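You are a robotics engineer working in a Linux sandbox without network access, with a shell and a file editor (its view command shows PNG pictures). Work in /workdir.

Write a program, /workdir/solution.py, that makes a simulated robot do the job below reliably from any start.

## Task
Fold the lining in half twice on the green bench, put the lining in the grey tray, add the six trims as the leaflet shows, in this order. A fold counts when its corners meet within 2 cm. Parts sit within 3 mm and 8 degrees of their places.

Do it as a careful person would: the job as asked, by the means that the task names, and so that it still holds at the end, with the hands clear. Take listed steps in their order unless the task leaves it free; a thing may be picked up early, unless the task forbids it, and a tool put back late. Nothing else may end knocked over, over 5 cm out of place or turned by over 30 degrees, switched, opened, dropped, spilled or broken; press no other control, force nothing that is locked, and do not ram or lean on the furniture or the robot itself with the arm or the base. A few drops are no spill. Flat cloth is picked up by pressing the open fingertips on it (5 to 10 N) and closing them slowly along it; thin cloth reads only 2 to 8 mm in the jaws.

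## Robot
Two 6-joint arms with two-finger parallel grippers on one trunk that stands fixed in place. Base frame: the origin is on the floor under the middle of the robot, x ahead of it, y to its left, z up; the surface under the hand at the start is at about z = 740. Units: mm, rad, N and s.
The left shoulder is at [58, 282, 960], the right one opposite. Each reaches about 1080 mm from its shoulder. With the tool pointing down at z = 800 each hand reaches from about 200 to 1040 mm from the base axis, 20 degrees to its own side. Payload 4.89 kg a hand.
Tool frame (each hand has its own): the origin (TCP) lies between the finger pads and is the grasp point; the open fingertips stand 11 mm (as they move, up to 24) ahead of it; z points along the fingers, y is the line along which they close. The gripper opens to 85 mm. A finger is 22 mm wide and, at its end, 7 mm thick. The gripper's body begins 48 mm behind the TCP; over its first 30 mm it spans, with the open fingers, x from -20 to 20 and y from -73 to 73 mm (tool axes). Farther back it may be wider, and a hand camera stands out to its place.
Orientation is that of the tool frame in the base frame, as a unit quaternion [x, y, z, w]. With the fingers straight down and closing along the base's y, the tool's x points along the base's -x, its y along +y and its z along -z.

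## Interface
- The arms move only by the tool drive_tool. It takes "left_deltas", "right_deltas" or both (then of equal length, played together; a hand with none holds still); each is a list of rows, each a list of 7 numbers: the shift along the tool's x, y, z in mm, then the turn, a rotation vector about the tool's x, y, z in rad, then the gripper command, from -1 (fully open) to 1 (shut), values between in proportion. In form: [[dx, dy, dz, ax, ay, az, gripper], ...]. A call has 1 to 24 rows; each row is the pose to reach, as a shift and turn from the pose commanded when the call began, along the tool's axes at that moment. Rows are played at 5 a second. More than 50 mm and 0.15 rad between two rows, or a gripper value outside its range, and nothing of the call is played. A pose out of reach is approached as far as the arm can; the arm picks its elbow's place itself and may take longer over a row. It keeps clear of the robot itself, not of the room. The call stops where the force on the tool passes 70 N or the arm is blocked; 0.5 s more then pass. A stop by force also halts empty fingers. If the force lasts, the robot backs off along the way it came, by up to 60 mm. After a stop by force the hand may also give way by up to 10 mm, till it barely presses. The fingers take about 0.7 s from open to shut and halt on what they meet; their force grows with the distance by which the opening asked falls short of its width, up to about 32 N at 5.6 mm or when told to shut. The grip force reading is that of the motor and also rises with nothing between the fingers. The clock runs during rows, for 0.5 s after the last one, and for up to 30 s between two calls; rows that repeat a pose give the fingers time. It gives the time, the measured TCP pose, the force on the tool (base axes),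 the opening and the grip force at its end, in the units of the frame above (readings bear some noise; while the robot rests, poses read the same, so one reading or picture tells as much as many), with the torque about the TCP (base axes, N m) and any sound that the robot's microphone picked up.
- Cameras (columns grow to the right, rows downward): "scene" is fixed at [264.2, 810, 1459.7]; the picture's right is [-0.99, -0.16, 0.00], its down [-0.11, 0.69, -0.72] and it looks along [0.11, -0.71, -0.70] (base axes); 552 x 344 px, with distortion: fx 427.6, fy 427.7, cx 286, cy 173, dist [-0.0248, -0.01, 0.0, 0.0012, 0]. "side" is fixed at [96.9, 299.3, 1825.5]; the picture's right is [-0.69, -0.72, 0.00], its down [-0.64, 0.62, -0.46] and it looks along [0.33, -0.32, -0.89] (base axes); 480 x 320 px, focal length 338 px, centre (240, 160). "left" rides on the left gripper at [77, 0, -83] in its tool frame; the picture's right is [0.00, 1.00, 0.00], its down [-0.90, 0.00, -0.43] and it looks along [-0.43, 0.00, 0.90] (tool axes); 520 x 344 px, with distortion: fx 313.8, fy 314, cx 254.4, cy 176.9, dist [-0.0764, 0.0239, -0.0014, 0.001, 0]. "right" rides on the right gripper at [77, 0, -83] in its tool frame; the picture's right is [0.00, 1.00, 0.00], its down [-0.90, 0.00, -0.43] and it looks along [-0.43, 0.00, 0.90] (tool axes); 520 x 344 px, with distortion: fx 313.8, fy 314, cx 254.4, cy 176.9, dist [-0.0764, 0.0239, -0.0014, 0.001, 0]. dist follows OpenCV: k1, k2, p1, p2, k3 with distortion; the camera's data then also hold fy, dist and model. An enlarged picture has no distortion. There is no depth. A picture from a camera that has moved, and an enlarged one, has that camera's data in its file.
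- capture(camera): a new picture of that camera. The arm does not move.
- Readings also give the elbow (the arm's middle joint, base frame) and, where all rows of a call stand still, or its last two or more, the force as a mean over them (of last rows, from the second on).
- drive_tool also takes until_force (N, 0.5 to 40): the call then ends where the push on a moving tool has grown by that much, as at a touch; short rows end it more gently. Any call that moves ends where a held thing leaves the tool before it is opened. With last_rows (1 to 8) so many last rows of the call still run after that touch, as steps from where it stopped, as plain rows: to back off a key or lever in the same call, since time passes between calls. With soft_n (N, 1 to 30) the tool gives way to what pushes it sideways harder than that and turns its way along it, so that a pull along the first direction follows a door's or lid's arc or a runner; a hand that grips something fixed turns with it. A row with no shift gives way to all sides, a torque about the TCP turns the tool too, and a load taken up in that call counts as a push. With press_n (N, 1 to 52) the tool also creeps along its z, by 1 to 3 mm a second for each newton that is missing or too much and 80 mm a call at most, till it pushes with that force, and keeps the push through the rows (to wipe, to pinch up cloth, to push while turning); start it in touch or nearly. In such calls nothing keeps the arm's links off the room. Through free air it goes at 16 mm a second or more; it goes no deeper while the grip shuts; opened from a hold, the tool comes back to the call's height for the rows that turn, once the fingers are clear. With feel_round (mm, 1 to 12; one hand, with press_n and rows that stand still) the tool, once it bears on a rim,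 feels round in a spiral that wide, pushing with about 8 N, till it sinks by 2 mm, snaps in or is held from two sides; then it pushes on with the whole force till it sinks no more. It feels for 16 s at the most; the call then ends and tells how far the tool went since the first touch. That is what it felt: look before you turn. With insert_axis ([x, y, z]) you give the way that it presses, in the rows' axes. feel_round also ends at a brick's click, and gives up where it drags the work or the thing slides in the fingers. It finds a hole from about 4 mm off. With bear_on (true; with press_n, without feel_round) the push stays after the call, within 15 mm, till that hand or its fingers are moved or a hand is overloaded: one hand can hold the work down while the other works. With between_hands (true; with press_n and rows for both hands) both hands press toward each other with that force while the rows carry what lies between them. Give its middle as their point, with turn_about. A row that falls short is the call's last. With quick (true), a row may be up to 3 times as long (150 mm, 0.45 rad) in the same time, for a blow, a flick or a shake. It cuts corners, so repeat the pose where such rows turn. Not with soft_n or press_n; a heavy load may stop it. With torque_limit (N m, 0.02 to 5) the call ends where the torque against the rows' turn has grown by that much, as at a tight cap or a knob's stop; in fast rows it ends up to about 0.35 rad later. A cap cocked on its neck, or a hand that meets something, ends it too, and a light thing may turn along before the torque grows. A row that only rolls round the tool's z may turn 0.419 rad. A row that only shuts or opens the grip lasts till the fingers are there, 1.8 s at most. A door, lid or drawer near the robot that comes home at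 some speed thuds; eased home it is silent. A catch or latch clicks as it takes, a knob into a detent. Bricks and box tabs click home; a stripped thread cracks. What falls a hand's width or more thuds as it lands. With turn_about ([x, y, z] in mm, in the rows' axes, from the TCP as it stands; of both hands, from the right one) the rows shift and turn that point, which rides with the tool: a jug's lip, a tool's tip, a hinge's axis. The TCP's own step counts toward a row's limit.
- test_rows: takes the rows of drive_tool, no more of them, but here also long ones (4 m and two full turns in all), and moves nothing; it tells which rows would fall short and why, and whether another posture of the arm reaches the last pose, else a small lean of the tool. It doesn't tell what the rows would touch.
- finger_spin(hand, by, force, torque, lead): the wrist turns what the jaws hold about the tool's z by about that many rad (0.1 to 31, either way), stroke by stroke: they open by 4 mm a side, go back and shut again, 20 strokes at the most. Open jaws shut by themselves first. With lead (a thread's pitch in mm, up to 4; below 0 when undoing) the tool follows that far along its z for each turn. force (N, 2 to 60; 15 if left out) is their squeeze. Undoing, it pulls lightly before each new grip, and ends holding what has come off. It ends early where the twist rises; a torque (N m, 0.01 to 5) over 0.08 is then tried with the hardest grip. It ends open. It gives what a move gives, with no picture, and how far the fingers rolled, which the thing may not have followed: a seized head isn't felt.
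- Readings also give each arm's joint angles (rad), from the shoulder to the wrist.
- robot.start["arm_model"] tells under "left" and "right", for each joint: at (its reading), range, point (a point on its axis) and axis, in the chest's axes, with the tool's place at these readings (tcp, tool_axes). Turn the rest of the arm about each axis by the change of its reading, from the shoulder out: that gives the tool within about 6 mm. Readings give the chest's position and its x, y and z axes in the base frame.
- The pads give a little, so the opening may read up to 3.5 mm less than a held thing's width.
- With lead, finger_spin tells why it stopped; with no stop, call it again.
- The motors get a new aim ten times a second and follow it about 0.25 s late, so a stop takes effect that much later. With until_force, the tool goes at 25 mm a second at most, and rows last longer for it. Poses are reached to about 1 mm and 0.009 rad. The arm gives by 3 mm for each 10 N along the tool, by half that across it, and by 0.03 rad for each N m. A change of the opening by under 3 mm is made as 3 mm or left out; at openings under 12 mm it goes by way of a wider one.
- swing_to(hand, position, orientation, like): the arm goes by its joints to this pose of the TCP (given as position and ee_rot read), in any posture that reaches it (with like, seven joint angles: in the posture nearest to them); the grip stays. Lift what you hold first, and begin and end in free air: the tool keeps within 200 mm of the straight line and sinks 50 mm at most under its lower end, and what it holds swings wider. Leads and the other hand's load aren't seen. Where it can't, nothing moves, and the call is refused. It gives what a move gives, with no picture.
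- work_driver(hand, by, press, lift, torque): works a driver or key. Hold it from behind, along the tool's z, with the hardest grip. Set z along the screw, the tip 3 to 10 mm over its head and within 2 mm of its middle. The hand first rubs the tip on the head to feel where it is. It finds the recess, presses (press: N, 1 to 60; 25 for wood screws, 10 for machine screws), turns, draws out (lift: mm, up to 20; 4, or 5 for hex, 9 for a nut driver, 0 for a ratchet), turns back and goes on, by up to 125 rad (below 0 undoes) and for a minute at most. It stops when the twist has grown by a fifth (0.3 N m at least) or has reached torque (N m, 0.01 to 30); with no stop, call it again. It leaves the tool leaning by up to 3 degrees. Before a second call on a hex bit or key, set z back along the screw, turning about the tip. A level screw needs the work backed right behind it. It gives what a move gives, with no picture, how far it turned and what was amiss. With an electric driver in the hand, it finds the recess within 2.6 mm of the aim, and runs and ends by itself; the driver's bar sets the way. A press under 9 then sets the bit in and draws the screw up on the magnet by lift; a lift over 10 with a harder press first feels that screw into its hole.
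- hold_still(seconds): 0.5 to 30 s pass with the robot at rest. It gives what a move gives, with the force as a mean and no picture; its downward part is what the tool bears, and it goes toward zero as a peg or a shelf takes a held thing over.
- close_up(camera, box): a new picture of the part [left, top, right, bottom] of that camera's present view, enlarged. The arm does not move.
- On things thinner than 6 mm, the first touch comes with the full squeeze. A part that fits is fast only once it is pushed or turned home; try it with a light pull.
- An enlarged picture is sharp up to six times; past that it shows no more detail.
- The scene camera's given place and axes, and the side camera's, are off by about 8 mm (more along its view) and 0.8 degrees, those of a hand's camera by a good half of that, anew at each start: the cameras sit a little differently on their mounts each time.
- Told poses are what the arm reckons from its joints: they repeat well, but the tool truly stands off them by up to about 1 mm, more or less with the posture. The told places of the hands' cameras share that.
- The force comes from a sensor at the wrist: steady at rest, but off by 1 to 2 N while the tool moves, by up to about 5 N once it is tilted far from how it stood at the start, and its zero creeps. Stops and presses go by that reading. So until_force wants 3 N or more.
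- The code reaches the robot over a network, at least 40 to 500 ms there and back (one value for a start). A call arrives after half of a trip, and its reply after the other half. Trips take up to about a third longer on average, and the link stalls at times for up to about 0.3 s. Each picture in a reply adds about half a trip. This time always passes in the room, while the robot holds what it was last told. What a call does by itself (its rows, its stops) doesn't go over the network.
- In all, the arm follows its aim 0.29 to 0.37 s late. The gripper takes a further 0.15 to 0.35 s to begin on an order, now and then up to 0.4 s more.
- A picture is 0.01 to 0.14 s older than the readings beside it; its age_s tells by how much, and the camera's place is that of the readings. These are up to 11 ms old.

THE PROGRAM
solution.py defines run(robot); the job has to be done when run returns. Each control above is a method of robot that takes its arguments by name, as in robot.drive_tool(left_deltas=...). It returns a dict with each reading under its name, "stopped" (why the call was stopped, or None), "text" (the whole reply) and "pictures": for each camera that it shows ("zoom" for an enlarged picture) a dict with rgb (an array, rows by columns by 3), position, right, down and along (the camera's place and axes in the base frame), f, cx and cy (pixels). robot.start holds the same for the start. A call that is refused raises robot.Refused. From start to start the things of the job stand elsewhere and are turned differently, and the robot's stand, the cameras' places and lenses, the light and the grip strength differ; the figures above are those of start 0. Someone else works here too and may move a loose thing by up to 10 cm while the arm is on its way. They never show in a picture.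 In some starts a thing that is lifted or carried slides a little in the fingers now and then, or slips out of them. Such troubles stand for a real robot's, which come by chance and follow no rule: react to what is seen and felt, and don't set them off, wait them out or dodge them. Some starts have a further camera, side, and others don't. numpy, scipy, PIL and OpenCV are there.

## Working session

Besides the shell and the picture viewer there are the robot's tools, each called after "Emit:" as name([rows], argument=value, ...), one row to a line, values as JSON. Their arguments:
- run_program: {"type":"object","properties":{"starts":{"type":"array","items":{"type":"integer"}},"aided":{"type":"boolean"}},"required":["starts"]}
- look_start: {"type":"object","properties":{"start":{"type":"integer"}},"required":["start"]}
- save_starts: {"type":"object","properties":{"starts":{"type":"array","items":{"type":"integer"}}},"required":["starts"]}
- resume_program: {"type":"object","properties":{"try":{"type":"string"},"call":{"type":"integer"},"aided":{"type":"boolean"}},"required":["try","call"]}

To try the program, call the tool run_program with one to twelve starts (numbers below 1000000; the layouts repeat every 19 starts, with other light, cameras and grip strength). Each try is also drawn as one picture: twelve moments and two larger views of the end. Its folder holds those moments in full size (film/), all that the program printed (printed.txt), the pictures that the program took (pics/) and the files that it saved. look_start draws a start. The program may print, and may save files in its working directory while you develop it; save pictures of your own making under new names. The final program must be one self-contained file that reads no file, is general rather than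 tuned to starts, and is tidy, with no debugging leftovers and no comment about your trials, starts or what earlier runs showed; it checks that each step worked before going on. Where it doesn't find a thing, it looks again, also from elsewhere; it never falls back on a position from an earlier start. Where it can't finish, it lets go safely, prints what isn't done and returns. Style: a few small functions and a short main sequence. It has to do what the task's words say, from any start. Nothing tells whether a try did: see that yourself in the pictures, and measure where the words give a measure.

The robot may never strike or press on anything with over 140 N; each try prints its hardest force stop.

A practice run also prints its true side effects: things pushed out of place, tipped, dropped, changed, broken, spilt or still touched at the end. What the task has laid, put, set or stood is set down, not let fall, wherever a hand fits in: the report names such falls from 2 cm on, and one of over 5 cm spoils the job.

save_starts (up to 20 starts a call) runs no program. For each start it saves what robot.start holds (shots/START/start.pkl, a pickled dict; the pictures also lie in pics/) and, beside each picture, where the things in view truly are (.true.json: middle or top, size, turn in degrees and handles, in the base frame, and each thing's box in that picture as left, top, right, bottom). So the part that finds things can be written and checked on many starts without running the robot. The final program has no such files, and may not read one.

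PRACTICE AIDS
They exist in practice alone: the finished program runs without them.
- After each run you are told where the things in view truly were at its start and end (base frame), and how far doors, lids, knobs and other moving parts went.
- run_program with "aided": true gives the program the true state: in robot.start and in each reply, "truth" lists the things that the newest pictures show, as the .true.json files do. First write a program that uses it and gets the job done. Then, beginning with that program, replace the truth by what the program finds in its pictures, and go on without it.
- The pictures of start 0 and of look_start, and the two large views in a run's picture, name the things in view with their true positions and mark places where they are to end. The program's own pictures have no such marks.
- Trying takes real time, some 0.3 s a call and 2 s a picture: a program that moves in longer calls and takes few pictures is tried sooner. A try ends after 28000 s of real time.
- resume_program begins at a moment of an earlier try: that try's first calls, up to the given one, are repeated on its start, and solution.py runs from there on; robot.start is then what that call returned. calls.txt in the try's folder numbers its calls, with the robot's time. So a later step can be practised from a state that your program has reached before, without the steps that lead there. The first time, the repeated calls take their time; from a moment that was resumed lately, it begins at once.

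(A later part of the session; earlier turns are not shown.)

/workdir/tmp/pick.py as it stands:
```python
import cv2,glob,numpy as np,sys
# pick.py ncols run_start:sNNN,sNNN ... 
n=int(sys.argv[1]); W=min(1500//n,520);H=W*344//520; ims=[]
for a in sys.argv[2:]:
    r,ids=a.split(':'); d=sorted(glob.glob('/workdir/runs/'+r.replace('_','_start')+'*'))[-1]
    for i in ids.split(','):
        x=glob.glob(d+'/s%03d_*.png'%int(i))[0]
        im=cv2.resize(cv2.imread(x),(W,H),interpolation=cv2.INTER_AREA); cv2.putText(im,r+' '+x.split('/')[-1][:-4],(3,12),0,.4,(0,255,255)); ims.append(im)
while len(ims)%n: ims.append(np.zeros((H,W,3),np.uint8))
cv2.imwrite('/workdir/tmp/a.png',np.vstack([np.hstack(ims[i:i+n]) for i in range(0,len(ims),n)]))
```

View /workdir/tmp/a.png

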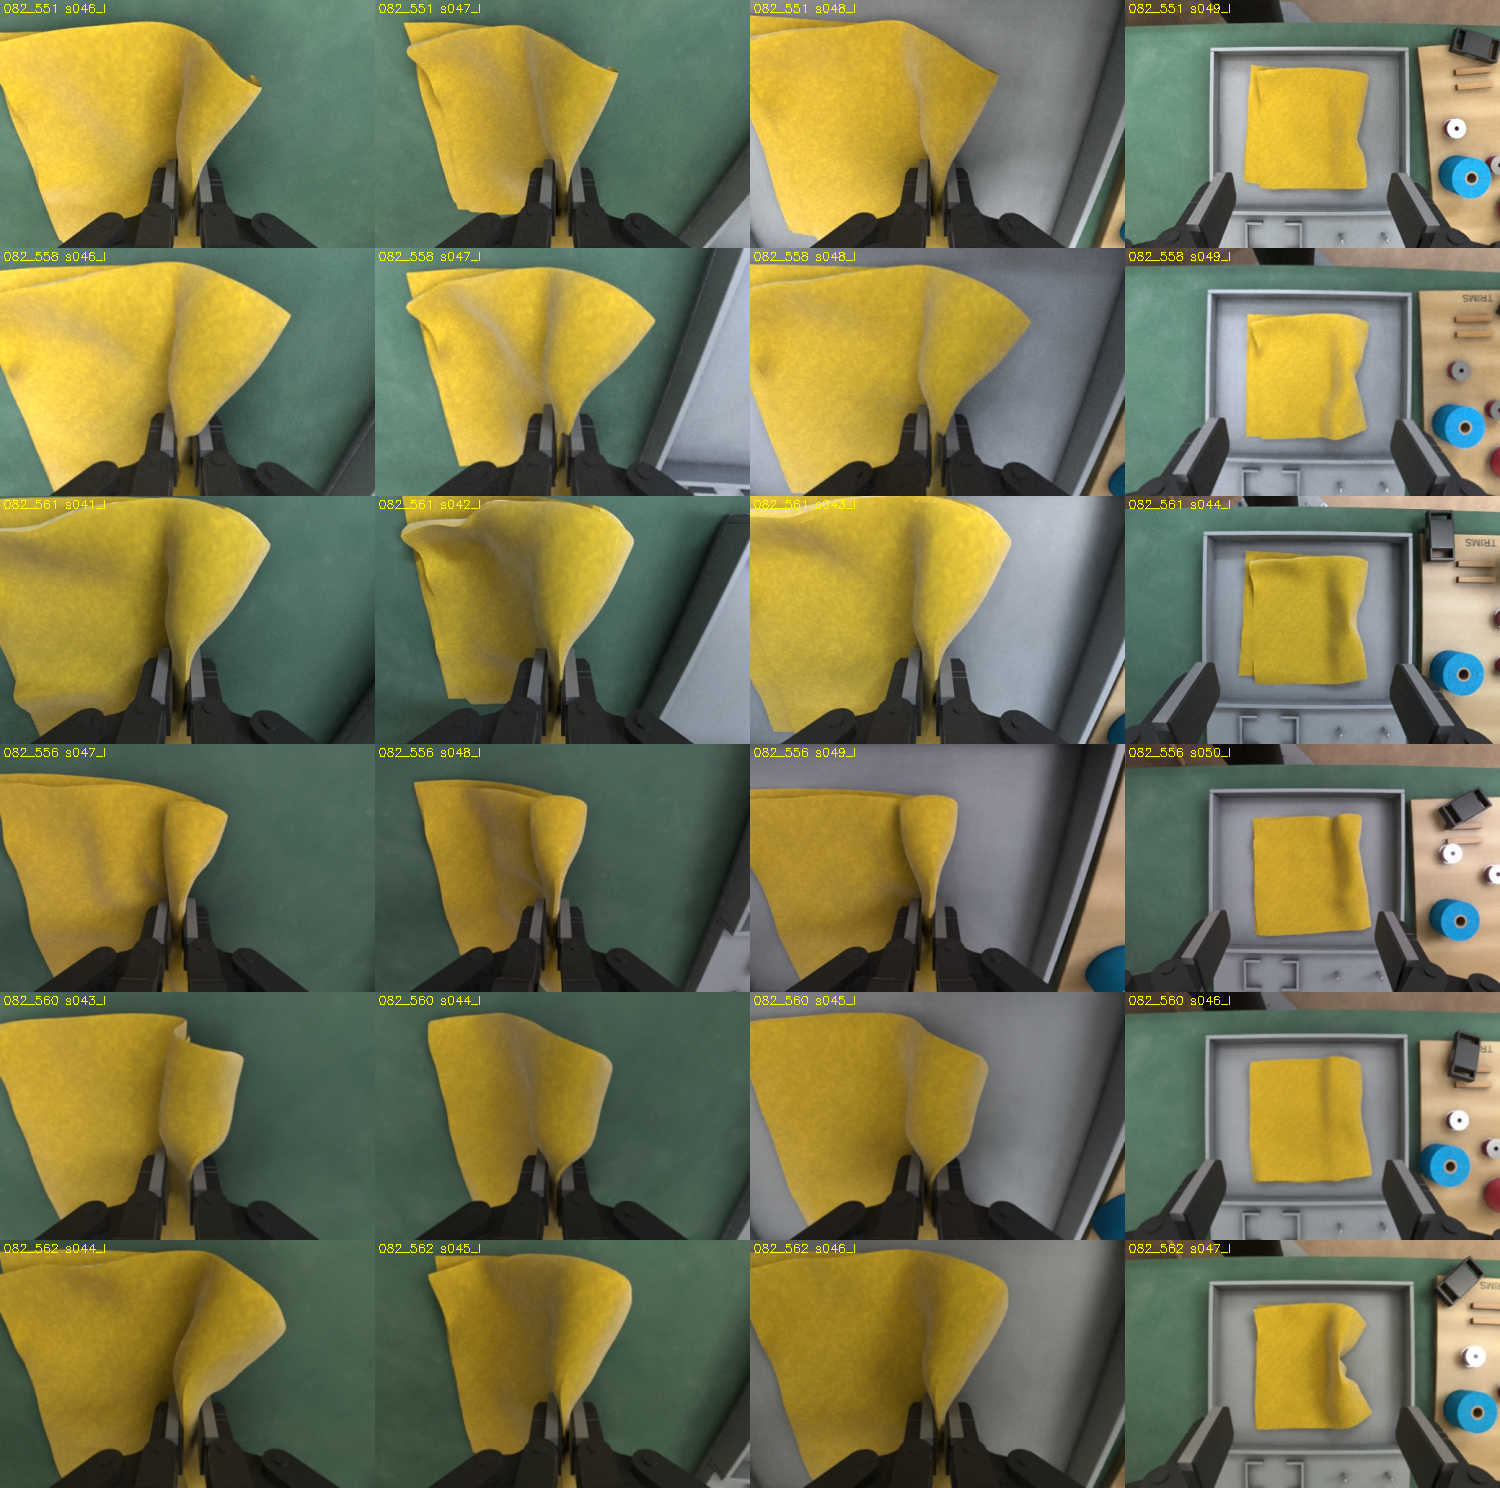

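```bash
cd /workdir; grep -v "^    !call" runs/082_start554/log.txt | sed -n '/first_fold/,$p' | cut -c1-330 | head -24; grep -h "NOTE corner" runs/082_*/log.txt | cut -c1-80
```

```text
[125-136 s29 t241 r375] first_fold   {'left': '[ 456.5 -296.4]', 'right': '[ 652.8 -539.8]'}  -> [ 390.3 -134. ] 
[136-141 s30 t250 r385] find_lining  [ 450.3 -274. ]  -> L area 0.52 c[ 454.3 -279.9] size[160. 319.] fill 0.984 rot 0 ['C[ 532.9 -435.7] d0.7', 'C[ 376.1 -436.5] d0.9', 'C[ 528.1 -122.4] d1.0', 'C[ 389.1 -119.5] d2.5'] TRUE [[524, -120, 741], [529, -120, 741], [534, -437, 741], [529, -432, 741]] open 0.5 
RESULT strip True[160. 319.] [[524, -120, 741], [529, -120, 741], [534, -437, 741], [529, -432, 741]] sides [312, 5, 317, 7] open 0.5 top 755.0 {}
ORDER [3, 2, 1, 0] heading 39
  NOTE corner [ 515.6 -120.   762.6] 0 0 [ 457.  -180.7  879.5] TRUE [[517, -119, 765], [504, -126, 778], [534, -431, 741], [530, -428, 741]]
[141-152 s32 t286 r476] raise_end  [ 390.3 -134. ]  -> [ 515.6 -120.   762.6] 
  NOTE held [array([-10.9,  -0.7, -22.3]), array([-30.1,  -3.1, -22.4])] l[ 504.2 -129.7  788.6] F[ 2.3 -1.3  0.5] g2.0/37.1 r[ 452.4 -204.4  892.1] F[-0.4 -0.6  0.8] g2.3/37.7
[152-156 s33 t294 r500] take_corners  [ 515.6 -120.   762.6]  -> [29.9 21.2] 
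  NOTE tail [ 509.6 -247.5] 2.8743833902425426 109.61485677312456 [29.9 21.2] 21 TRUE [[535, -88, 942], [515, -93, 944], [511, -249, 741], [506, -247, 741]]
  NOTE tail [ 508.8 -231.5] 11.091986638941743 109.61485677312456 [29.9 21.2] 21 TRUE [[508, -194, 817], [487, -192, 819], [511, -233, 741], [506, -232, 741]]
  NOTE down [array([ -9.8,  -0.4, -20. ]), array([-26.4, -10. , -23.9])] l[ 474.5 -218.7  774.7] F[-7.  -0.5  1.6] g2.0/38.3 r[ 366.9 -230.4  779.5] F[5.4 2.6 5.4] g2.3/37.9
[156-173 s36 t329 r622] second_fold   L area 0.52 c[ 454.3 -279.9] size[160. 319.] fill 0.984 rot 0 ['C[ 532.9 -435.7] d0.7', 'C[ 376.1 -436.5] d0.9', 'C[ 528.1 -122.4] d1.0', 'C[ 389.1 -119.5] d2.5'] TRUE [[503, -246, 741], [479, -251, 741], [512, -236, 741], [507, -234, 741]] open 0.25 [29.9 21.2]  -> [ 416.3 -169.4] 
[173-177 s37 t335 r627] find_lining  [ 416.3 -169.4]  -> L area 0.26 c[ 420.5 -178.3] size[165.1 160.2] fill 0.951 rot 9 ['C[ 329.4 -116.4] d1.1', 'C[487.  -93.9] d1.3', 'C[ 357.1 -260.8] d2.1', 'C[ 510.4 -234.9] d2.8'] TRUE [[503, -246, 741], [479, -251, 741], [512, -236, 741], [507, -234, 741]] open 0.25 
LAY packet L area 0.26 c[ 420.5 -178.3] size[165.1 160.2] fill 0.951 rot 9  (5,-3) (-30,-13) (-6,-11) = 36 z [1 1 1 1] L1 [ -38 -615] g 20.0 F [ 0.1  0.3 -0.4]
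RESULT packet [[503, -246, 741], [479, -251, 741], [512, -236, 741], [507, -234, 741]] sides [12, 24, 36, 5] open 0.25 top 763.0 {}
  NOTE pressed l[ 417.6 -161.5  766.1] F[-1.3  3.4 11.7] g3.2/38.2 r[ 449.3 -420.  1080. ] F[-0.5  1.  -0.4] g85.1/0.0
[182-186 s38 t354 r667] pinch  {'left': '([ 411.4 -128.6] )'} 68.0 -1 12  ->  l[ 417.6 -161.5  766.1] F[-1.3  3.4 11.7] g3.2/38.2 r[ 449.3 -420.  1080. ] F[-0.5  1.  -0.4] g85.1/0.0
LAY shut (4,-4) (-26,-14) (-2,-8) = 32 z [1 1 1 2] L1 [ 82 -90] g 3.2 F [-1.3  3.4 11.7]
LAY up (5,-5) (-25,-25) (0,-18) = 36 z [1 2 1 1] L1 [ 82 -77] g 3.2 F [ 0.2  0.5 -0.4]
LAY in (7,5) (-24,-12) (-2,-6) = 35 z [7 7 7 7] L1 [  75 -105] g 3.2 F [-0.9  0.  -0.1]
[182-193 s41 t367 r731] put_in_tray  L area 0.26 c[ 420.5 -178.3] size[165.1 160.2] fill 0.951 rot 9 ['C[ 329.4 -116.4] d1.1', 'C[487.  -93.9] d1.3', 'C[ 357.1 -260.8] d2.1', 'C[ 510.4 -234.9] d2.8'] TRUE [[532, -6, 747], [510, -11, 747], [541, 5, 747], [534, 0, 747]] open 0.24 [460.2  70.4] [0. 1.]  ->  
LAY tray L area 0.24 c[457.6  68.7] size[165.8 158.9] fill 0.874 rot -1  (7,5) (-24,-12) (-2,-6) = 34 z [7 7 7 7] L1 [ 52 -69] g 85.1 F [-1.2  0.6  0.5]
RESULT tray [[532, -6, 747], [510, -11, 747], [541, 5, 747], [534, 0, 747]] sides [6, 22, 34, 8] open 0.24 top 780.0 {}
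  NOTE corner [494.9 -20.3 762.9] 0 0 [434.7 -82.2 880.7] TRUE [[509, -334, 742]
  NOTE corner [507.8 -73.2 769. ] 0 0 [ 435.6 -128.8  880.7] TRUE [[508, -72, 77
  NOTE corner [507.  -22.8 768.1] 1 0 [435.2 -83.1 881. ] TRUE [[508, -339, 741]
  NOTE corner [ 515.6 -120.   762.6] 0 0 [ 457.  -180.7  879.5] TRUE [[517, -119
  NOTE corner [508.7 -25.8 767.9] 1 0 [435.3 -82.8 880. ] TRUE [[508, -338, 741]
  NOTE corner [508.7 -25.8 764.3] 0 0 [434.9 -81.2 878.8] TRUE [[509, -26, 767],
  NOTE corner [ 505.3 -124.6  767.4] 0 0 [ 434.3 -182.7  880.6] TRUE [[508, -123
  NOTE corner [ 505.2 -119.4  766.3] 1 0 [ 435.8 -176.   880.4] TRUE [[507, -117
  NOTE corner [485.6 -71.7 758.7] 1 0 [ 434.8 -132.9  881.2] TRUE [[509, -385, 7
  NOTE corner [515.1  26.9 760.7] 1 0 [435.3 -31.3 877. ] TRUE [[508, -281, 741]
  NOTE corner [504.4 -68.4 767.4] 0 0 [ 436.  -129.6  880.6] TRUE [[506, -67, 77
  NOTE corner [511.1 -23.8 770.2] 1 0 [436.5 -80.5 879.7] TRUE [[512, -23, 771],
```

```bash
cd /workdir; for s in 552 556; do grep -h "\] raise_end" runs/082_start$s/log.txt | cut -c1-30; done; python3 tmp/pick.py 3 082_554:30,31,32,33,34,37
```

```text
[169-180 s36 t350 r529] raise_
[209-220 s40 t420 r651] raise_
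```

View /workdir/tmp/a.png

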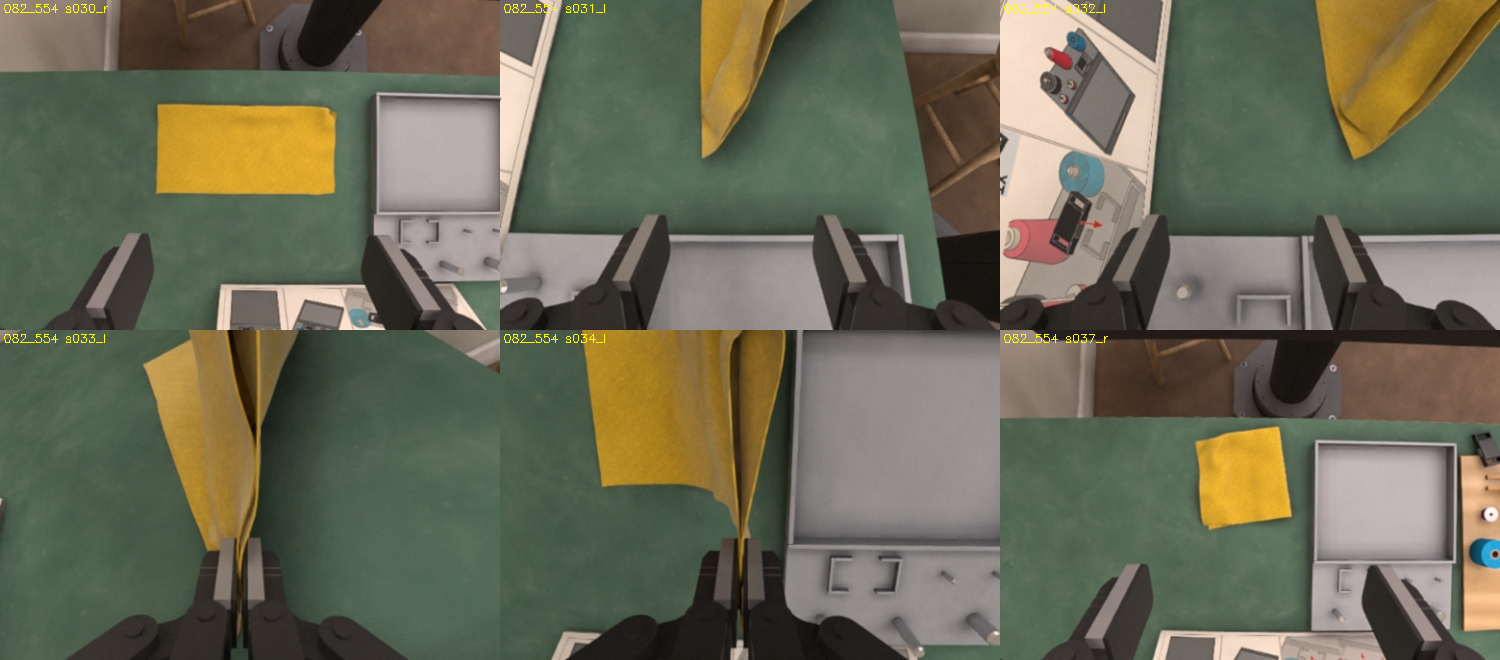

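```bash
cd /workdir; cat dev/p6_trimsee.py
```

```text
# ---------------------------------------------------------------- seeing the tray and the trims

PLATE = 757.            # height of the tray's plate, which carries the pegs
RANDOM = np.random.default_rng(0)


def ring(radius, z, count, centre=(0, 0), span=180):
    """An edge is a list of short strokes, each a pair of points."""
    return [[at(centre + radius * bearing(a + more), z) for more in (-1, 1)] for a in (np.arange(count) * 2 + 1) * span / count - span]


def line(start, end, count):
    return [[np.add(start, np.subtract(end, start) * (k + more) / count) for more in (0.4, 0.6)] for k in range(count)]


def frame(xs, ys, z, count):
    corners = [(xs[0], ys[0], z), (xs[1], ys[0], z), (xs[1], ys[1], z), (xs[0], ys[1], z)]
    return sum((line(corners[k - 1], corners[k], count) for k in range(4)), [])


def flanks(upper, lower, count):
    """The sides of a round thing, between two (radius, z); x points towards the camera."""
    return sum((line((0, way * upper[0], upper[1]), (0, way * lower[0], lower[1]), count) for way in (1, -1)), [])


class Shape:
    """A thing in its own frame: its edges, and points that have its colour. A trim's origin is the middle of its top."""

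    def __init__(self, name, edges, colour=None, body=(), width=0., height=0., round_=True):
        self.name, self.edges, self.colour, self.body = name, np.array(edges), colour, np.array(body)
        self.width, self.height, self.round = width, height, round_


def spool(name, colour, radii, height):
    edges = sum((ring(radius, 0, 24) for radius in radii), ring(radii[0], -height, 12, span=80))
    return Shape(name, edges + flanks((radii[0], 0), (radii[0], -height), 4), colour,
                 np.mean(ring(0.7 * radii[0], -height / 4, 12), 1), 2 * radii[0], height)


WEBBING = spool('webbing roll', 'black', (28, 11.2, 9), 25)
ZIP_TAPE = spool('zip tape roll', 'blue', (25, 8.4, 6), 30)
BOBBIN = spool('bobbin', 'white', (12.6, 2.9), 11.5)
CONE = Shape('thread cone', ring(11.1, 0, 20) + ring(6.5, 0, 12) + ring(11.1, -8.5, 8, span=80) + ring(17.5, -14, 16) +
             ring(23.5, -67, 10, span=80) + ring(21.5, -72, 8, span=80) + ring(21.5, -78, 8, span=80) +
             flanks((17.5, -14), (23.5, -67), 10), 'red', np.mean(ring(15, -40, 12), 1), 38, 78)
BUCKLE = Shape('buckle', frame((-16, 16), (-32, 32), 0, 10) + frame((-16, 16), (-32, 32), -10, 8) +
               frame((-13.5, 13.5), (19, 28.6), 0, 4) + frame((-13.5, 13.5), (-19, -28.6), 0, 4), 'dark',
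               np.mean(frame((-13, 13), (-17, 17), -2, 3), 1), 33, 10.3, False)
PEGS = [(130, 85, 35, 6.5), (133, 0, 51, 4), (130, -85, 34, 3.4), (74, 40, 20, 1.3), (74, 95, 20, 1.3)]
POCKET = np.array([75., -45.])
TRAY = Shape('tray', frame((-165, 45), (-125, 125), 10, 16) + line((40, -120, 10), (40, 120, 10), 10) +
             line((165, -125, 0), (165, 125, 0), 20) + sum((line((55, y, 0), (165, y, 0), 10) for y in (-125, 125)), []) +
             sum((ring(radius, z, 8, (x, y)) for x, y, z, radius in PEGS), []) +
             sum((frame(POCKET[0] + np.array([-a, a]), POCKET[1] + np.array([-b, b]), 8.2, 4)
                  for a, b in ((17.15, 32.8), (20, 35.7))), []), round_=False)


def tints(rgb, grey):
    """Where a picture has each trim's colour, judged against the grey of the tray."""
    red, green, blue = np.moveaxis(np.log((cv2.GaussianBlur(rgb, (0, 0), 1.) + 4.) / (grey + 4)), -1, 0)
    plain = (np.abs(red - blue) < 0.25) & (green - red < 0.17)
    return {'black': plain & (green < -0.6), 'dark': plain & (green < 0.15), 'white': plain & (green > -0.5),
            'blue': (blue - red > 0.7) & (blue > green), 'red': red - green > 0.55}


def sample(image, pixels):
    flat = np.clip(pixels, -9, 9999).astype(np.float32).reshape(len(pixels), -1, 2)
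    return cv2.remap(image, flat, None, cv2.INTER_LINEAR, borderMode=cv2.BORDER_REPLICATE).reshape(*pixels.shape[:-1], -1)


def match(views, shape, places, axes, reach):
    """For each pose, how well the pictures change across the shape's edges (0 to 1), looking `reach` to either side."""
    total = count = 0
    for view in views:
        facing = axes
        if shape.round:
            side = np.cross(axes[..., 2], view.place - places + 1e-3)
            side /= np.linalg.norm(side, axis=1, keepdims=True)
            facing = np.stack([np.cross(side, axes[..., 2]), side, axes[..., 2]], -1)
        strokes = view.pixels(places[:, None] + shape.edges.reshape(-1, 3) @ np.swapaxes(facing, 1, 2))
        middle, along = (strokes[:, ::2] + strokes[:, 1::2]) / 2, strokes[:, ::2] - strokes[:, 1::2]
        step = max(round(2 * reach * view.lens[0, 0] / np.linalg.norm(places.mean(0) - view.place)) / 2, 1.)
        along *= step / (np.linalg.norm(along, axis=-1, keepdims=True) + 1e-9)
        shade = view.shade(step / 2)
        cross, run = (np.linalg.norm(sample(shade, middle + way) - sample(shade, middle - way), axis=-1)
                      for way in (along[..., ::-1] * [1, -1], along))
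        shown = view.shows(middle)
        total, count = total + np.sum(shown * np.maximum(cross - run, 0) / (cross + 0.3), 1), count + shown.sum(1)
    return total / np.maximum(count, 60)


class Sighting:
    """A shape at a pose, refined until its edges lie on those in the pictures; `doubt` is in mm and degrees."""

    def __init__(self, views, shape, place, axes, doubt, finest=0.3):
        self.shape, self.place, self.axes = shape, place, axes
        self.refine(views, doubt, finest)

    def refine(self, views, doubt, finest=0.3):
        shape, place, axes = self.shape, self.place, self.axes
        centre, spread = np.zeros(6), np.diag(np.square(doubt, dtype=float))
        for reach in [*np.geomspace(max(doubt[0], finest), finest, 10)] + [finest] * 4:
            tries = RANDOM.multivariate_normal(centre, spread, 240, check_valid='ignore')
            scores = match(views, shape, place + tries[:, :3], Rotation.from_rotvec(tries[:, 3:], degrees=True).as_matrix() @ axes, reach)
            best = tries[np.argsort(-scores)[:30]]
            centre, spread = best.mean(0), 0.8 * (best - centre).T @ (best - centre) / 30 + 0.15 * spread
        self.score = scores.max()
        self.place, self.axes = place + centre[:3], Rotation.from_rotvec(centre[3:], degrees=True).as_matrix() @ axes
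        self.up = self.axes[:, 2]
        self.tilt = np.degrees(np.arccos(np.clip(self.up[2], -1, 1)))
        self.middle = self.place - self.up * shape.height / 2

    def point(self, own):
        return self.place + np.asarray(own) @ self.axes.T

    def cloud(self):
        return self.point(self.shape.edges.mean(1))


def grid(xs, ys, step):
    return np.stack(np.meshgrid(np.arange(*xs, step), np.arange(*ys, step)), -1).reshape(-1, 2)


def likeliest(places, scores, count, apart):
    """The indices of the best scores whose places lie that far apart."""
    scores, chosen = scores.copy(), []
    while len(chosen) < count and len(scores) and scores.max() > 0:
        chosen.append(np.argmax(scores))
        scores[np.linalg.norm(places - places[chosen[-1]], axis=1) < apart] = 0
    return chosen


def tray_in(views):
    """The tray, wherever it stands in front of the robot."""
    xy = grid((330, 640), (-60, 340), 6)
    places, turns = np.c_[xy, np.full(len(xy), PLATE)], [turn(Z, yaw) for yaw in range(-20, 21, 4)]
    scores = np.array([match(views, TRAY, places, axes[None], 4) for axes in turns])
    return max((Sighting(views, TRAY, places[k], turns[scores[:, k].argmax()], (3, 3, 0, 0, 0, 1.5), 1)
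                for k in likeliest(places, scores.max(0), 4, 12)), key=lambda tray: tray.score)


def trims_in(views, shape, grey, spots, toppled):
    """Where among `spots` such a trim may be, the likeliest first; with `toppled`, also on its side."""
    masks = [tints(view.rgb, grey)[shape.colour].astype(np.float32) for view in views]

    def coloured(places, axes):
        pixels = [view.pixels(places[:, None] + shape.body @ np.swapaxes(axes, 1, 2)) for view in views]
        return np.max([np.mean(sample(mask, uv)[..., 0] * view.shows(uv), 1) for view, mask, uv in zip(views, masks, pixels)], 0)

    rests = [(turn(Z, yaw), shape.height) for yaw in (range(1) if shape.round else range(0, 180, 12))]
    rests += [(turn(Z, yaw) @ turn(Y, 93), shape.width / 2) for yaw in range(0, 360, 15) if shape.round and toppled]
    poses = []
    for axes, height in rests:
        places = np.c_[spots, np.full(len(spots), BENCH + 7 + height)]
        places = places[coloured(places, axes[None]) > 0.6]
        if len(places):
            scores = match(views, shape, places, np.tile(axes, (len(places), 1, 1)), 3)
            poses += [(scores[k], places[k], axes) for k in likeliest(places, scores, 6, 20)]
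    if not poses:
        return []
    scores, places, axes = map(np.array, zip(*poses))
    found = [Sighting(views, shape, places[k], axes[k], (3, 3, 6, 8, 8, 6), 1) for k in likeliest(places, scores, 4, 20)]
    for trim in found:
        trim.score *= min(coloured(trim.place[None], trim.axes[None])[0] / 0.8, 1)
    return sorted(found, key=lambda trim: -trim.score)
```

```bash
cd /workdir; cat dev/p7_trims.py dev/e51.py; cat dev/check.py
```

```text
# ---------------------------------------------------------------- adding the trims

# In the leaflet's order: the trim, its seat on the tray, the height of the peg or pocket there.
KIT = [(shape, np.array(seat[:2], float), seat[2])
       for shape, seat in zip((WEBBING, CONE, ZIP_TAPE, BOBBIN, BOBBIN, BUCKLE), PEGS + [(*POCKET, 8)])]
GRIP_DEPTH = {WEBBING: 20, CONE: 38, ZIP_TAPE: 19, BOBBIN: 10, BUCKLE: 8.5}
SURE = {WEBBING: 0.45, CONE: 0.25, ZIP_TAPE: 0.45, BOBBIN: 0.45, BUCKLE: 0.33}
LEAFLET = np.array([(172 + 0.57 * z, y, z - 17) for z in range(0, 200, 15) for y in range(-390, 40, 15)])


def clearance(place, axes, opening, cloud):
    """How near the left gripper and its camera come to any of those points."""
    seen = (cloud - place) @ axes
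    back = reach_of_fingers(opening) - seen[:, 2]
    thick = np.interp(back, [35, 45, 95, 105], [11, 20, 20, 45])
    wide = np.interp(back, [0, 30, 45, 75], [opening / 2 + 8, opening / 2 + 14, opening / 2 + 32, opening / 6 + 60])
    gaps = np.max([np.abs(seen[:, 0]) - thick, np.abs(seen[:, 1]) - wide, -back], 0)
    return min(gaps.min(), np.linalg.norm(seen - CAMERA_AT, axis=1).min() - 35)


def strain(place, axes, opening, cloud):
    """The cost of a pose for the left arm: out of its easy reach, near to things, or turned far."""
    centre, forearm, _ = wrist('left', place, axes)
    out, rolled = centre[:2] - SHOULDER['left'], abs(twist('left', place, axes))
    misses = [285 - np.linalg.norm(out), np.linalg.norm(out) - 850, 240 - abs(leftward(unit(out)) @ centre[:2]),
              850 - forearm[2], 3 * (rolled - 140), BENCH + 45 - (place + axes @ CAMERA_AT)[2]]
    return 10 * np.maximum(misses, 0).sum() + 6 * max(10 - clearance(place, axes, opening, cloud), 0) + rolled / 15


def easiest(rig, options):
    """Of options that begin with (cost, place, axes), the cheapest one that the left arm can reach from above."""
    for option in sorted(options, key=lambda option: option[0])[:40]:
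        place, axes = option[1:3]
        if rig.reaches('left', rig.route('left', place - 50 * axes[:, 2] + 60 * Z, axes) + [(place - 3 * Z, axes)]):
            return option
    raise Failed('a place is out of reach')


def two_looks(rig, target):
    """A whole and an enlarged picture of the target from either side."""
    return zip(*[(rig.look_at('left', target, 270, roll=roll), rig.look('left', [135, 95, 375, 255])) for roll in (25, -25)])


def find_tray(rig):
    """The tray, and its grey as the left camera sees it."""
    for target in ([500, 120], [460, 0], [460, 240]):
        rig.rise(['left'], TRAVEL - 150)
        tray = tray_in([rig.look_at('left', at(target, BENCH), 500)])
        if tray.score > 0.25:
            views, _ = two_looks(rig, tray.point([80, 0, 20]))
            tray.refine(views, (2, 2, 1, 0, 0, 0.5))
            plate = views[0].pixels(tray.point([[(57, y, 0) for y in range(0, 120, 5)]]))
            tray.grey = np.median(sample(views[0].rgb, plate)[0], 0)
            if tray.score > 0.3:
                return tray
    raise Failed('the tray was not found')


def fixtures(tray, placed):
    """Points on the tray, the leaflet behind it and the trims that are in their places."""
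    trims = [at(seat, shape.height) + shape.edges.mean(1) for shape, seat, _ in placed]
    return tray.point(np.vstack([TRAY.edges.mean(1), LEAFLET, *trims]))


def sighted(views, shape, place, axes):
    return max((Sighting(views, shape, place, axes, doubt) for doubt in ((3, 3, 4, 7, 7, 4), (2, 2, 3, 4, 4, 3))),
               key=lambda trim: trim.score)


def find_trim(rig, shape, tray, placed):
    """A loose trim of that shape, points on all that stands near it, and spots on the bare bench."""
    for aside, toppled in ((240, shape is CONE), (0, shape is CONE), (240, True), (0, True), (520, True), (-300, True)):
        rig.rise(['left'], TRAVEL - 150)
        views = [rig.look_at('left', tray.point([x, aside, 0]), 450) for x in (110, -70)]
        own = grid((-300, 300), (aside - 140, aside + 220), 4)
        loose = [(own[:, 0] < 170) | (own[:, 1] > 60)] + [np.linalg.norm(own - seat, axis=1) > 22 for _, seat, _ in placed]
        spots = tray.point(np.c_[own, 0 * own[:, 0]])[np.all(loose, 0), :2]
        spots = spots[spots[:, 0] > 220]
        for guess in trims_in(views, shape, tray.grey, spots, toppled)[:3]:
            if guess.score < 0.7 * SURE[shape]:
                break
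            trim = sighted(list(two_looks(rig, guess.middle))[1], shape, guess.place, guess.axes)
            note('guess', guess, trim)
            if trim.score > SURE[shape] and all(np.linalg.norm(trim.middle - tray.point([*seat, 5])) > 12 for _, seat, _ in placed):
                near = spots[np.linalg.norm(spots - trim.middle[:2], axis=1) < 130]
                others = [other.cloud() for kind in SURE for other in trims_in(views, kind, tray.grey, near, kind is CONE)[:2]
                          if other.score > SURE[kind] + 0.05 and np.linalg.norm(other.middle - trim.middle) > 22]
                return trim, np.vstack([fixtures(tray, placed)] + others), bare_spots(views, trim.middle[:2])
    raise Failed(f'the {shape.name} was not found')


def bare_spots(views, near):
    """Spots with room on the bare bench within the left hand's easy reach, the nearest first."""
    origin, size = np.array([200., -500.]), np.array([600., 1300.])
    bare = np.any([ndimage.binary_opening(is_bench(view.plan(origin, size, BENCH, 4.))) for view in views], 0)
    spots = np.argwhere(ndimage.distance_transform_edt(ndimage.binary_closing(bare)) > 17)[::7] * 4 + origin
    spots = spots[np.abs(np.linalg.norm(spots - SHOULDER['left'], axis=1) - 560) < 200]
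    return spots[np.argsort(np.linalg.norm(spots - near, axis=1))]


def outside(cloud, middle, shape):
    """The points that do not belong to a peg or pocket which holds such a trim there."""
    return cloud[np.linalg.norm(cloud[:, :2] - middle[:2], axis=1) > (10 if shape.round else 42)]


def grasps(trim):
    """The (cost, place, axes, width) of the ways to take a trim; with no cost it can go straight to its seat."""
    shape = trim.shape
    if trim.tilt > 45:
        tip = heading(trim.up)
        for lean in (55, 45, 20, 0, -20):
            for axes in (tool(tip, -lean), tool(tip + 180, lean)):
                yield 100 - lean, trim.middle + 3 * Z - 6 * axes[:, 2], axes, shape.width + 4
        return
    for yaw in range(0, 360, 10 if shape.round else 90):
        crosswise = not shape.round and yaw % 180 == 0
        width = 64 if crosswise else shape.width
        for lean in range(-50, 51, 10):
            axes = trim.axes @ tool(yaw, lean)
            tips = trim.point([0, 0, 11 * np.sin(np.radians(abs(lean))) - GRIP_DEPTH[shape]])
            yield 40 * crosswise + 30 * bool(lean) + abs(lean), tips - axes[:, 2] * reach_of_fingers(width), axes, width


def pick_up(rig, trim, cloud, tried):
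    """Takes the trim in the left hand; tells its pose in the tool's frame, and whether it can go straight to its seat."""
    def cost(extra, place, axes, width):
        again = sum(abs(axes[:, 1] @ closing) > 0.85 for closing in tried)
        return extra + 50 * again + 20 * abs(axes[2, 1]) + strain(place, axes, min(width + 14, OPEN), cloud)

    shape, cloud = trim.shape, outside(cloud, trim.middle, trim.shape)
    _, place, axes, width, extra = easiest(rig, [(cost(*grasp), *grasp[1:], grasp[0]) for grasp in grasps(trim)])
    note('grasp', extra, _, heading(axes[:, 1]) - 90, clearance(place, axes, width + 14, cloud))
    over = place - axes[:, 2] * (GRIP_DEPTH[shape] + 25)
    rig.opening['left'] = min(width + 14, OPEN)
    rig.move({'left': rig.route('left', over + 70 * Z, axes) + [(over, axes)]})
    again = Sighting([rig.look('left')], shape, trim.place, trim.axes, (1.5, 1.5, 1, 2, 2, 2))
    note('again', again, again.place - trim.place)
    if again.score < 0.6 * SURE[shape] or np.linalg.norm(again.place - trim.place) > 6:
        raise Failed(f'the {shape.name} has been moved')
    tried.append(axes[:, 1])
    rig.go('left', place, axes, until_force=5)
    short = np.linalg.norm(rig.place('left') - place)
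    if short > GRIP_DEPTH[shape] * 0.6:
        raise Failed(f'the fingers could not get round the {shape.name}')
    if rig.touched():
        rig.shift(['left'], -1.5 * axes[:, 2])
    rig.grip(['left'], width + 6, width, width - 6, 0, 0)
    note('gripped', short, rig.gap('left'))
    if abs(rig.gap('left') + 1 - width) > 6:
        raise Failed(f'the {shape.name} is not in the fingers')
    tried.clear()
    return (axes.T @ (trim.place - rig.place('left')) * [1, 0, 1], axes.T @ trim.axes), extra == 0 and short < 3


def in_hand(rig, view, shape, hold):
    """How the trim sits in the tool's frame: as it was taken, unless the picture shows that it has slid."""
    if rig.gap('left') < shape.width - 8:
        raise Failed(f'the {shape.name} has slipped out of the fingers')
    place, axes = rig.place('left'), rig.axes('left')
    top, turned = place + axes @ hold[0], axes @ hold[1]
    trim = max((Sighting([view], shape, top, turned, doubt) for doubt in ((1, 1, 1, 2, 2, 1), (3, 3, 3, 7, 7, 3))),
               key=lambda seen: seen.score)
    moved = np.array([trim.place - top, trim.point([0, 0, -shape.height]) - top + turned[:, 2] * shape.height])
    slid = np.linalg.norm(np.cross(moved, unit(top - view.place)), axis=1).max()
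    note('inhand', trim, axes.T @ (trim.place - place), hold[0], np.degrees(axes.T @ trim.up)[:2], slid)
    if slid < 1.8 and np.linalg.norm(moved[0]) < 7:
        return hold
    pitch = np.degrees(np.cross(turned[:, 2], trim.up) @ axes[:, 1])
    return axes.T @ (trim.place - place) * [1, 0, 1], turn(Y, pitch) @ hold[1]


def carrying(hold, place, axes):
    """The tool's pose that brings the held trim to that pose."""
    turned = axes @ hold[1].T
    return place - turned @ hold[0], turned


def carry(rig, shape, place, axes, cloud):
    """Takes the held trim to that pose of the tool, no higher than what stands on the way makes needful."""
    start = rig.place('left')
    way = start[:2] + np.linspace(0, 1, 40)[:, None] * (place - start)[:2]
    aside = np.linalg.norm(cloud[:, None, :2] - way, axis=2).min(1)
    below = max(shape.height - GRIP_DEPTH[shape], shape.width / 4) + FINGERS
    tops = cloud[:, 2] + np.interp(aside - shape.width / 2, [20, 30, 110, 120], [below + 10, -15, -45, -300])
    level = max(tops.max(), start[2] + 25, place[2])
    rig.go('left', at(start, level), step=25)
    rig.move({'left': rig.route('left', at(place, level), axes) + [(place, axes)]}, step=25)


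def let_go(rig, width):
    rig.grip(['left'], *[min(width + more, OPEN) for more in (0, 4, 4, 4)])
    rig.shift(['left'], -35 * rig.axes('left')[:, 2], step=12)
    rig.shift(['left'], 50 * Z)


def give_up_hold(rig):
    """After a mishap: lowers whatever the left hand still holds until it stands, and draws the hand back."""
    with suppress(Failed):
        if rig.opening['left'] == 0 and rig.gap('left') > 6:
            rig.go('left', at(rig.place('left'), BENCH + 20), until_force=4)
    with suppress(Failed):
        if rig.place('left')[2] < BENCH + 130:
            let_go(rig, max(rig.gap('left'), rig.opening['left'] - 4))


def set_aside(rig, shape, hold, cloud, spots):
    """Sets the held trim on the bare bench, upright if the hand can turn it so, to be taken afresh."""
    gap, options = rig.gap('left'), []
    upright = hold[1][2, 2] < -0.65
    for spot in spots[:40]:
        for yaw in range(0, 360, 15) if upright else [90]:
            axes = turn(Z, yaw) @ (np.eye(3) if upright else turn(Y, 90) @ turn(Z, heading(hold[1][2, :2])).T)
            place, axes = carrying(hold, at(spot, BENCH + (shape.height if upright else shape.width / 2 + 4)), axes)
            cost = strain(place, axes, gap + 12, cloud) + np.linalg.norm(spot - spots[0]) / 10
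            options.append((cost + 8 * Rotation.from_matrix(axes @ rig.axes('left').T).magnitude(), place, axes))
    cost, place, axes = easiest(rig, options)
    note('aside', cost, place, axes[:, 2], heading(axes[:, 1]) - 90)
    carry(rig, shape, place + 30 * Z, axes, cloud)
    if rig.go('left', place - 8 * Z, axes, until_force=4):
        rig.shift(['left'], 0.5 * Z)
    let_go(rig, gap + 6)


def put_on_seat(rig, shape, seat, rise, tray, hold, cloud):
    """Lowers the held trim on to its peg or into its pocket; tells whether it went home."""
    def pose(height):
        return carrying(hold, tray.point([*seat, shape.height + height]), tray.axes @ turn(Z, yaw))

    def home():
        return rig.place('left')[2] < pose(3.5)[0][2]

    around, options = outside(cloud, tray.point([*seat, 0]), shape), []
    for yaw in range(0, 360, 10 if shape.round else 180):
        options.append((strain(*pose(0), shape.width + 7, around), *pose(0), yaw))
    yaw = easiest(rig, options)[3]
    note('seat', heading(pose(0)[1][:, 1]) - 90, clearance(*pose(0), shape.width + 11, around))
    carry(rig, shape, *pose(rise + 18), cloud)
    for _ in range(3):
        rig.wait()
        view = rig.look('left')
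        hold = in_hand(rig, view, shape, hold)
        before = tray.point([*seat, 0])
        tray.refine([view], (0.8, 0.8, 0, 0, 0, 0.2))
        note('tray', tray, tray.point([*seat, 0]) - before)
        rig.go('left', *pose(rise + 4), step=10)
        rig.go('left', *pose(-1), until_force=6)
        note('down2', rig.place('left') - pose(0)[0], rig.force('left'), rig.touched())
        for feeling in ({}, {'feel_round': 4}):
            if not home():
                rig.drive({'left': [[0] * 7] * 14}, press_n=9, **feeling)
                note('felt', feeling, rig.place('left') - pose(0)[0], rig.force('left'))
        if home() and rig.gap('left') > shape.width - 8:
            let_go(rig, shape.width + 2)
            return True
        rig.go('left', at(rig.place('left'), pose(rise + 18)[0][2]), step=10)
    return False


def seated(rig, shape, seat, tray):
    """Whether such a trim sits properly on that seat; the pictures also tell where the tray is now."""
    rig.rise(['left'], TRAVEL - 200)
    whole, enlarged = two_looks(rig, tray.point([*seat, shape.height / 2]))
    tray.refine(whole, (2, 2, 0.3, 0, 0, 0.7))
    if tray.score < 0.25:
        vars(tray).update(vars(find_tray(rig)))
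        whole, enlarged = two_looks(rig, tray.point([*seat, shape.height / 2]))
    trim = sighted(enlarged, shape, tray.point([*seat, shape.height]), tray.axes)
    off = trim.place - tray.point([*seat, shape.height])
    note('seated', tray, trim, off, half_turn(heading(trim.axes[:, 0]) - heading(tray.axes[:, 0])))
    return trim.score > 0.8 * SURE[shape] and np.linalg.norm(off[:2]) < 3 and abs(off[2]) < 2.8 and trim.tilt < 7


def add_trim(rig, tray, placed):
    """Puts the next trim after those `placed` in its place."""
    shape, seat, rise = KIT[len(placed)]
    tried, offered = [], False
    for _ in range(12):
        try:
            if offered and seated(rig, shape, seat, tray):
                return
            offered = False
            trim, cloud, spots = find_trim(rig, shape, tray, placed)
            hold, offered = pick_up(rig, trim, cloud, tried)
            if not (offered and put_on_seat(rig, shape, seat, rise, tray, hold, cloud)):
                set_aside(rig, shape, hold, cloud, spots)
        except Failed as e:
            note('failed', e)
            give_up_hold(rig)
    raise Failed(f'the {shape.name} could not be put in its place')
def run(robot):
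    rig = Rig(robot); survey_left(rig); log('VARIANT', layout(robot))
    try:
        tray = find_tray(rig); log('tray', _sight(tray), tray.grey)
        for done in range(6):
            add_trim(rig, tray, KIT[:done]); log('RESULT', KIT[done][0].name, rig.state['clock'])
    except Failed as e: log('RESULT FAILED', e)
    except Exception as e:
        import traceback; log('RESULT CRASH', traceback.format_exc()[-600:])
    rig.rise(['left'], TRAVEL)
_find = find_trim
def find_trim(rig, *a):
    if rig.state['clock'] > 620: raise RuntimeError('time')
    return _find(rig, *a)
import dis, builtins, types, sys, os, ast
os.chdir('/workdir/tmp'); src = open('/workdir/solution.py').read(); code = compile(src, 'solution.py', 'exec'); g = {'__name__': 'x'}; exec(code, g)
def walk(c):
    for i in dis.get_instructions(c):
        if i.opname == 'LOAD_GLOBAL' and i.argval not in g and not hasattr(builtins, i.argval): print('UNDEFINED', i.argval, 'in', c.co_name)
    for k in c.co_consts:
        if isinstance(k, types.CodeType): walk(k)
walk(code)
names = [n.name for n in ast.parse(src).body if isinstance(n, (ast.FunctionDef, ast.ClassDef))]
print('checked', len(src.split('\n')), 'lines', 'DUPLICATES', {n for n in names if names.count(n) > 1})
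```

```bash
cd /workdir; grep -l "def unfold" dev/old/* dev/*.py; grep -h "RESULT FAILED" runs/0[6-8]*/log.txt | cut -c1-70 | sed 's/ l\[.*//' | sort | uniq -c
```

```text
dev/old/p4_v1.py
dev/old/p4_v2.py
      3 RESULT FAILED a hand met something
      2 RESULT FAILED an arm could not get where it had to
      1 RESULT FAILED the buckle could not be put in its place
      1 RESULT FAILED the lining could not be spread flat
      2 RESULT FAILED the lining is not in the fingers
      2 RESULT FAILED the lining was not found
      1 RESULT FAILED the other end of the lining was not seen
```

```bash
cd /workdir; sed -n '/^def unfold/,/^def /p' dev/old/p4_v2.py | head -50; grep -l "not in the fingers" runs/0[6-8]*/log.txt
```

```text
def unfold(rig, bench):
    """Lets the lining hang from its far edge, so that all its folds fall open, and lays it on the bench again."""
    lining = find_lining(rig, bench.site)
    xy = lining.edge(lining.centre, X[:2]) - 25 * X[:2]
    drape(rig, xy, X[:2], [(xy, 370)] + [(bench.spot + [x, 0], height) for x, height in ((-120, 360), (-60, 270), (150, 14))])


def spread_out(rig, bench):
runs/064_start484/log.txt
runs/076_start513/log.txt
```

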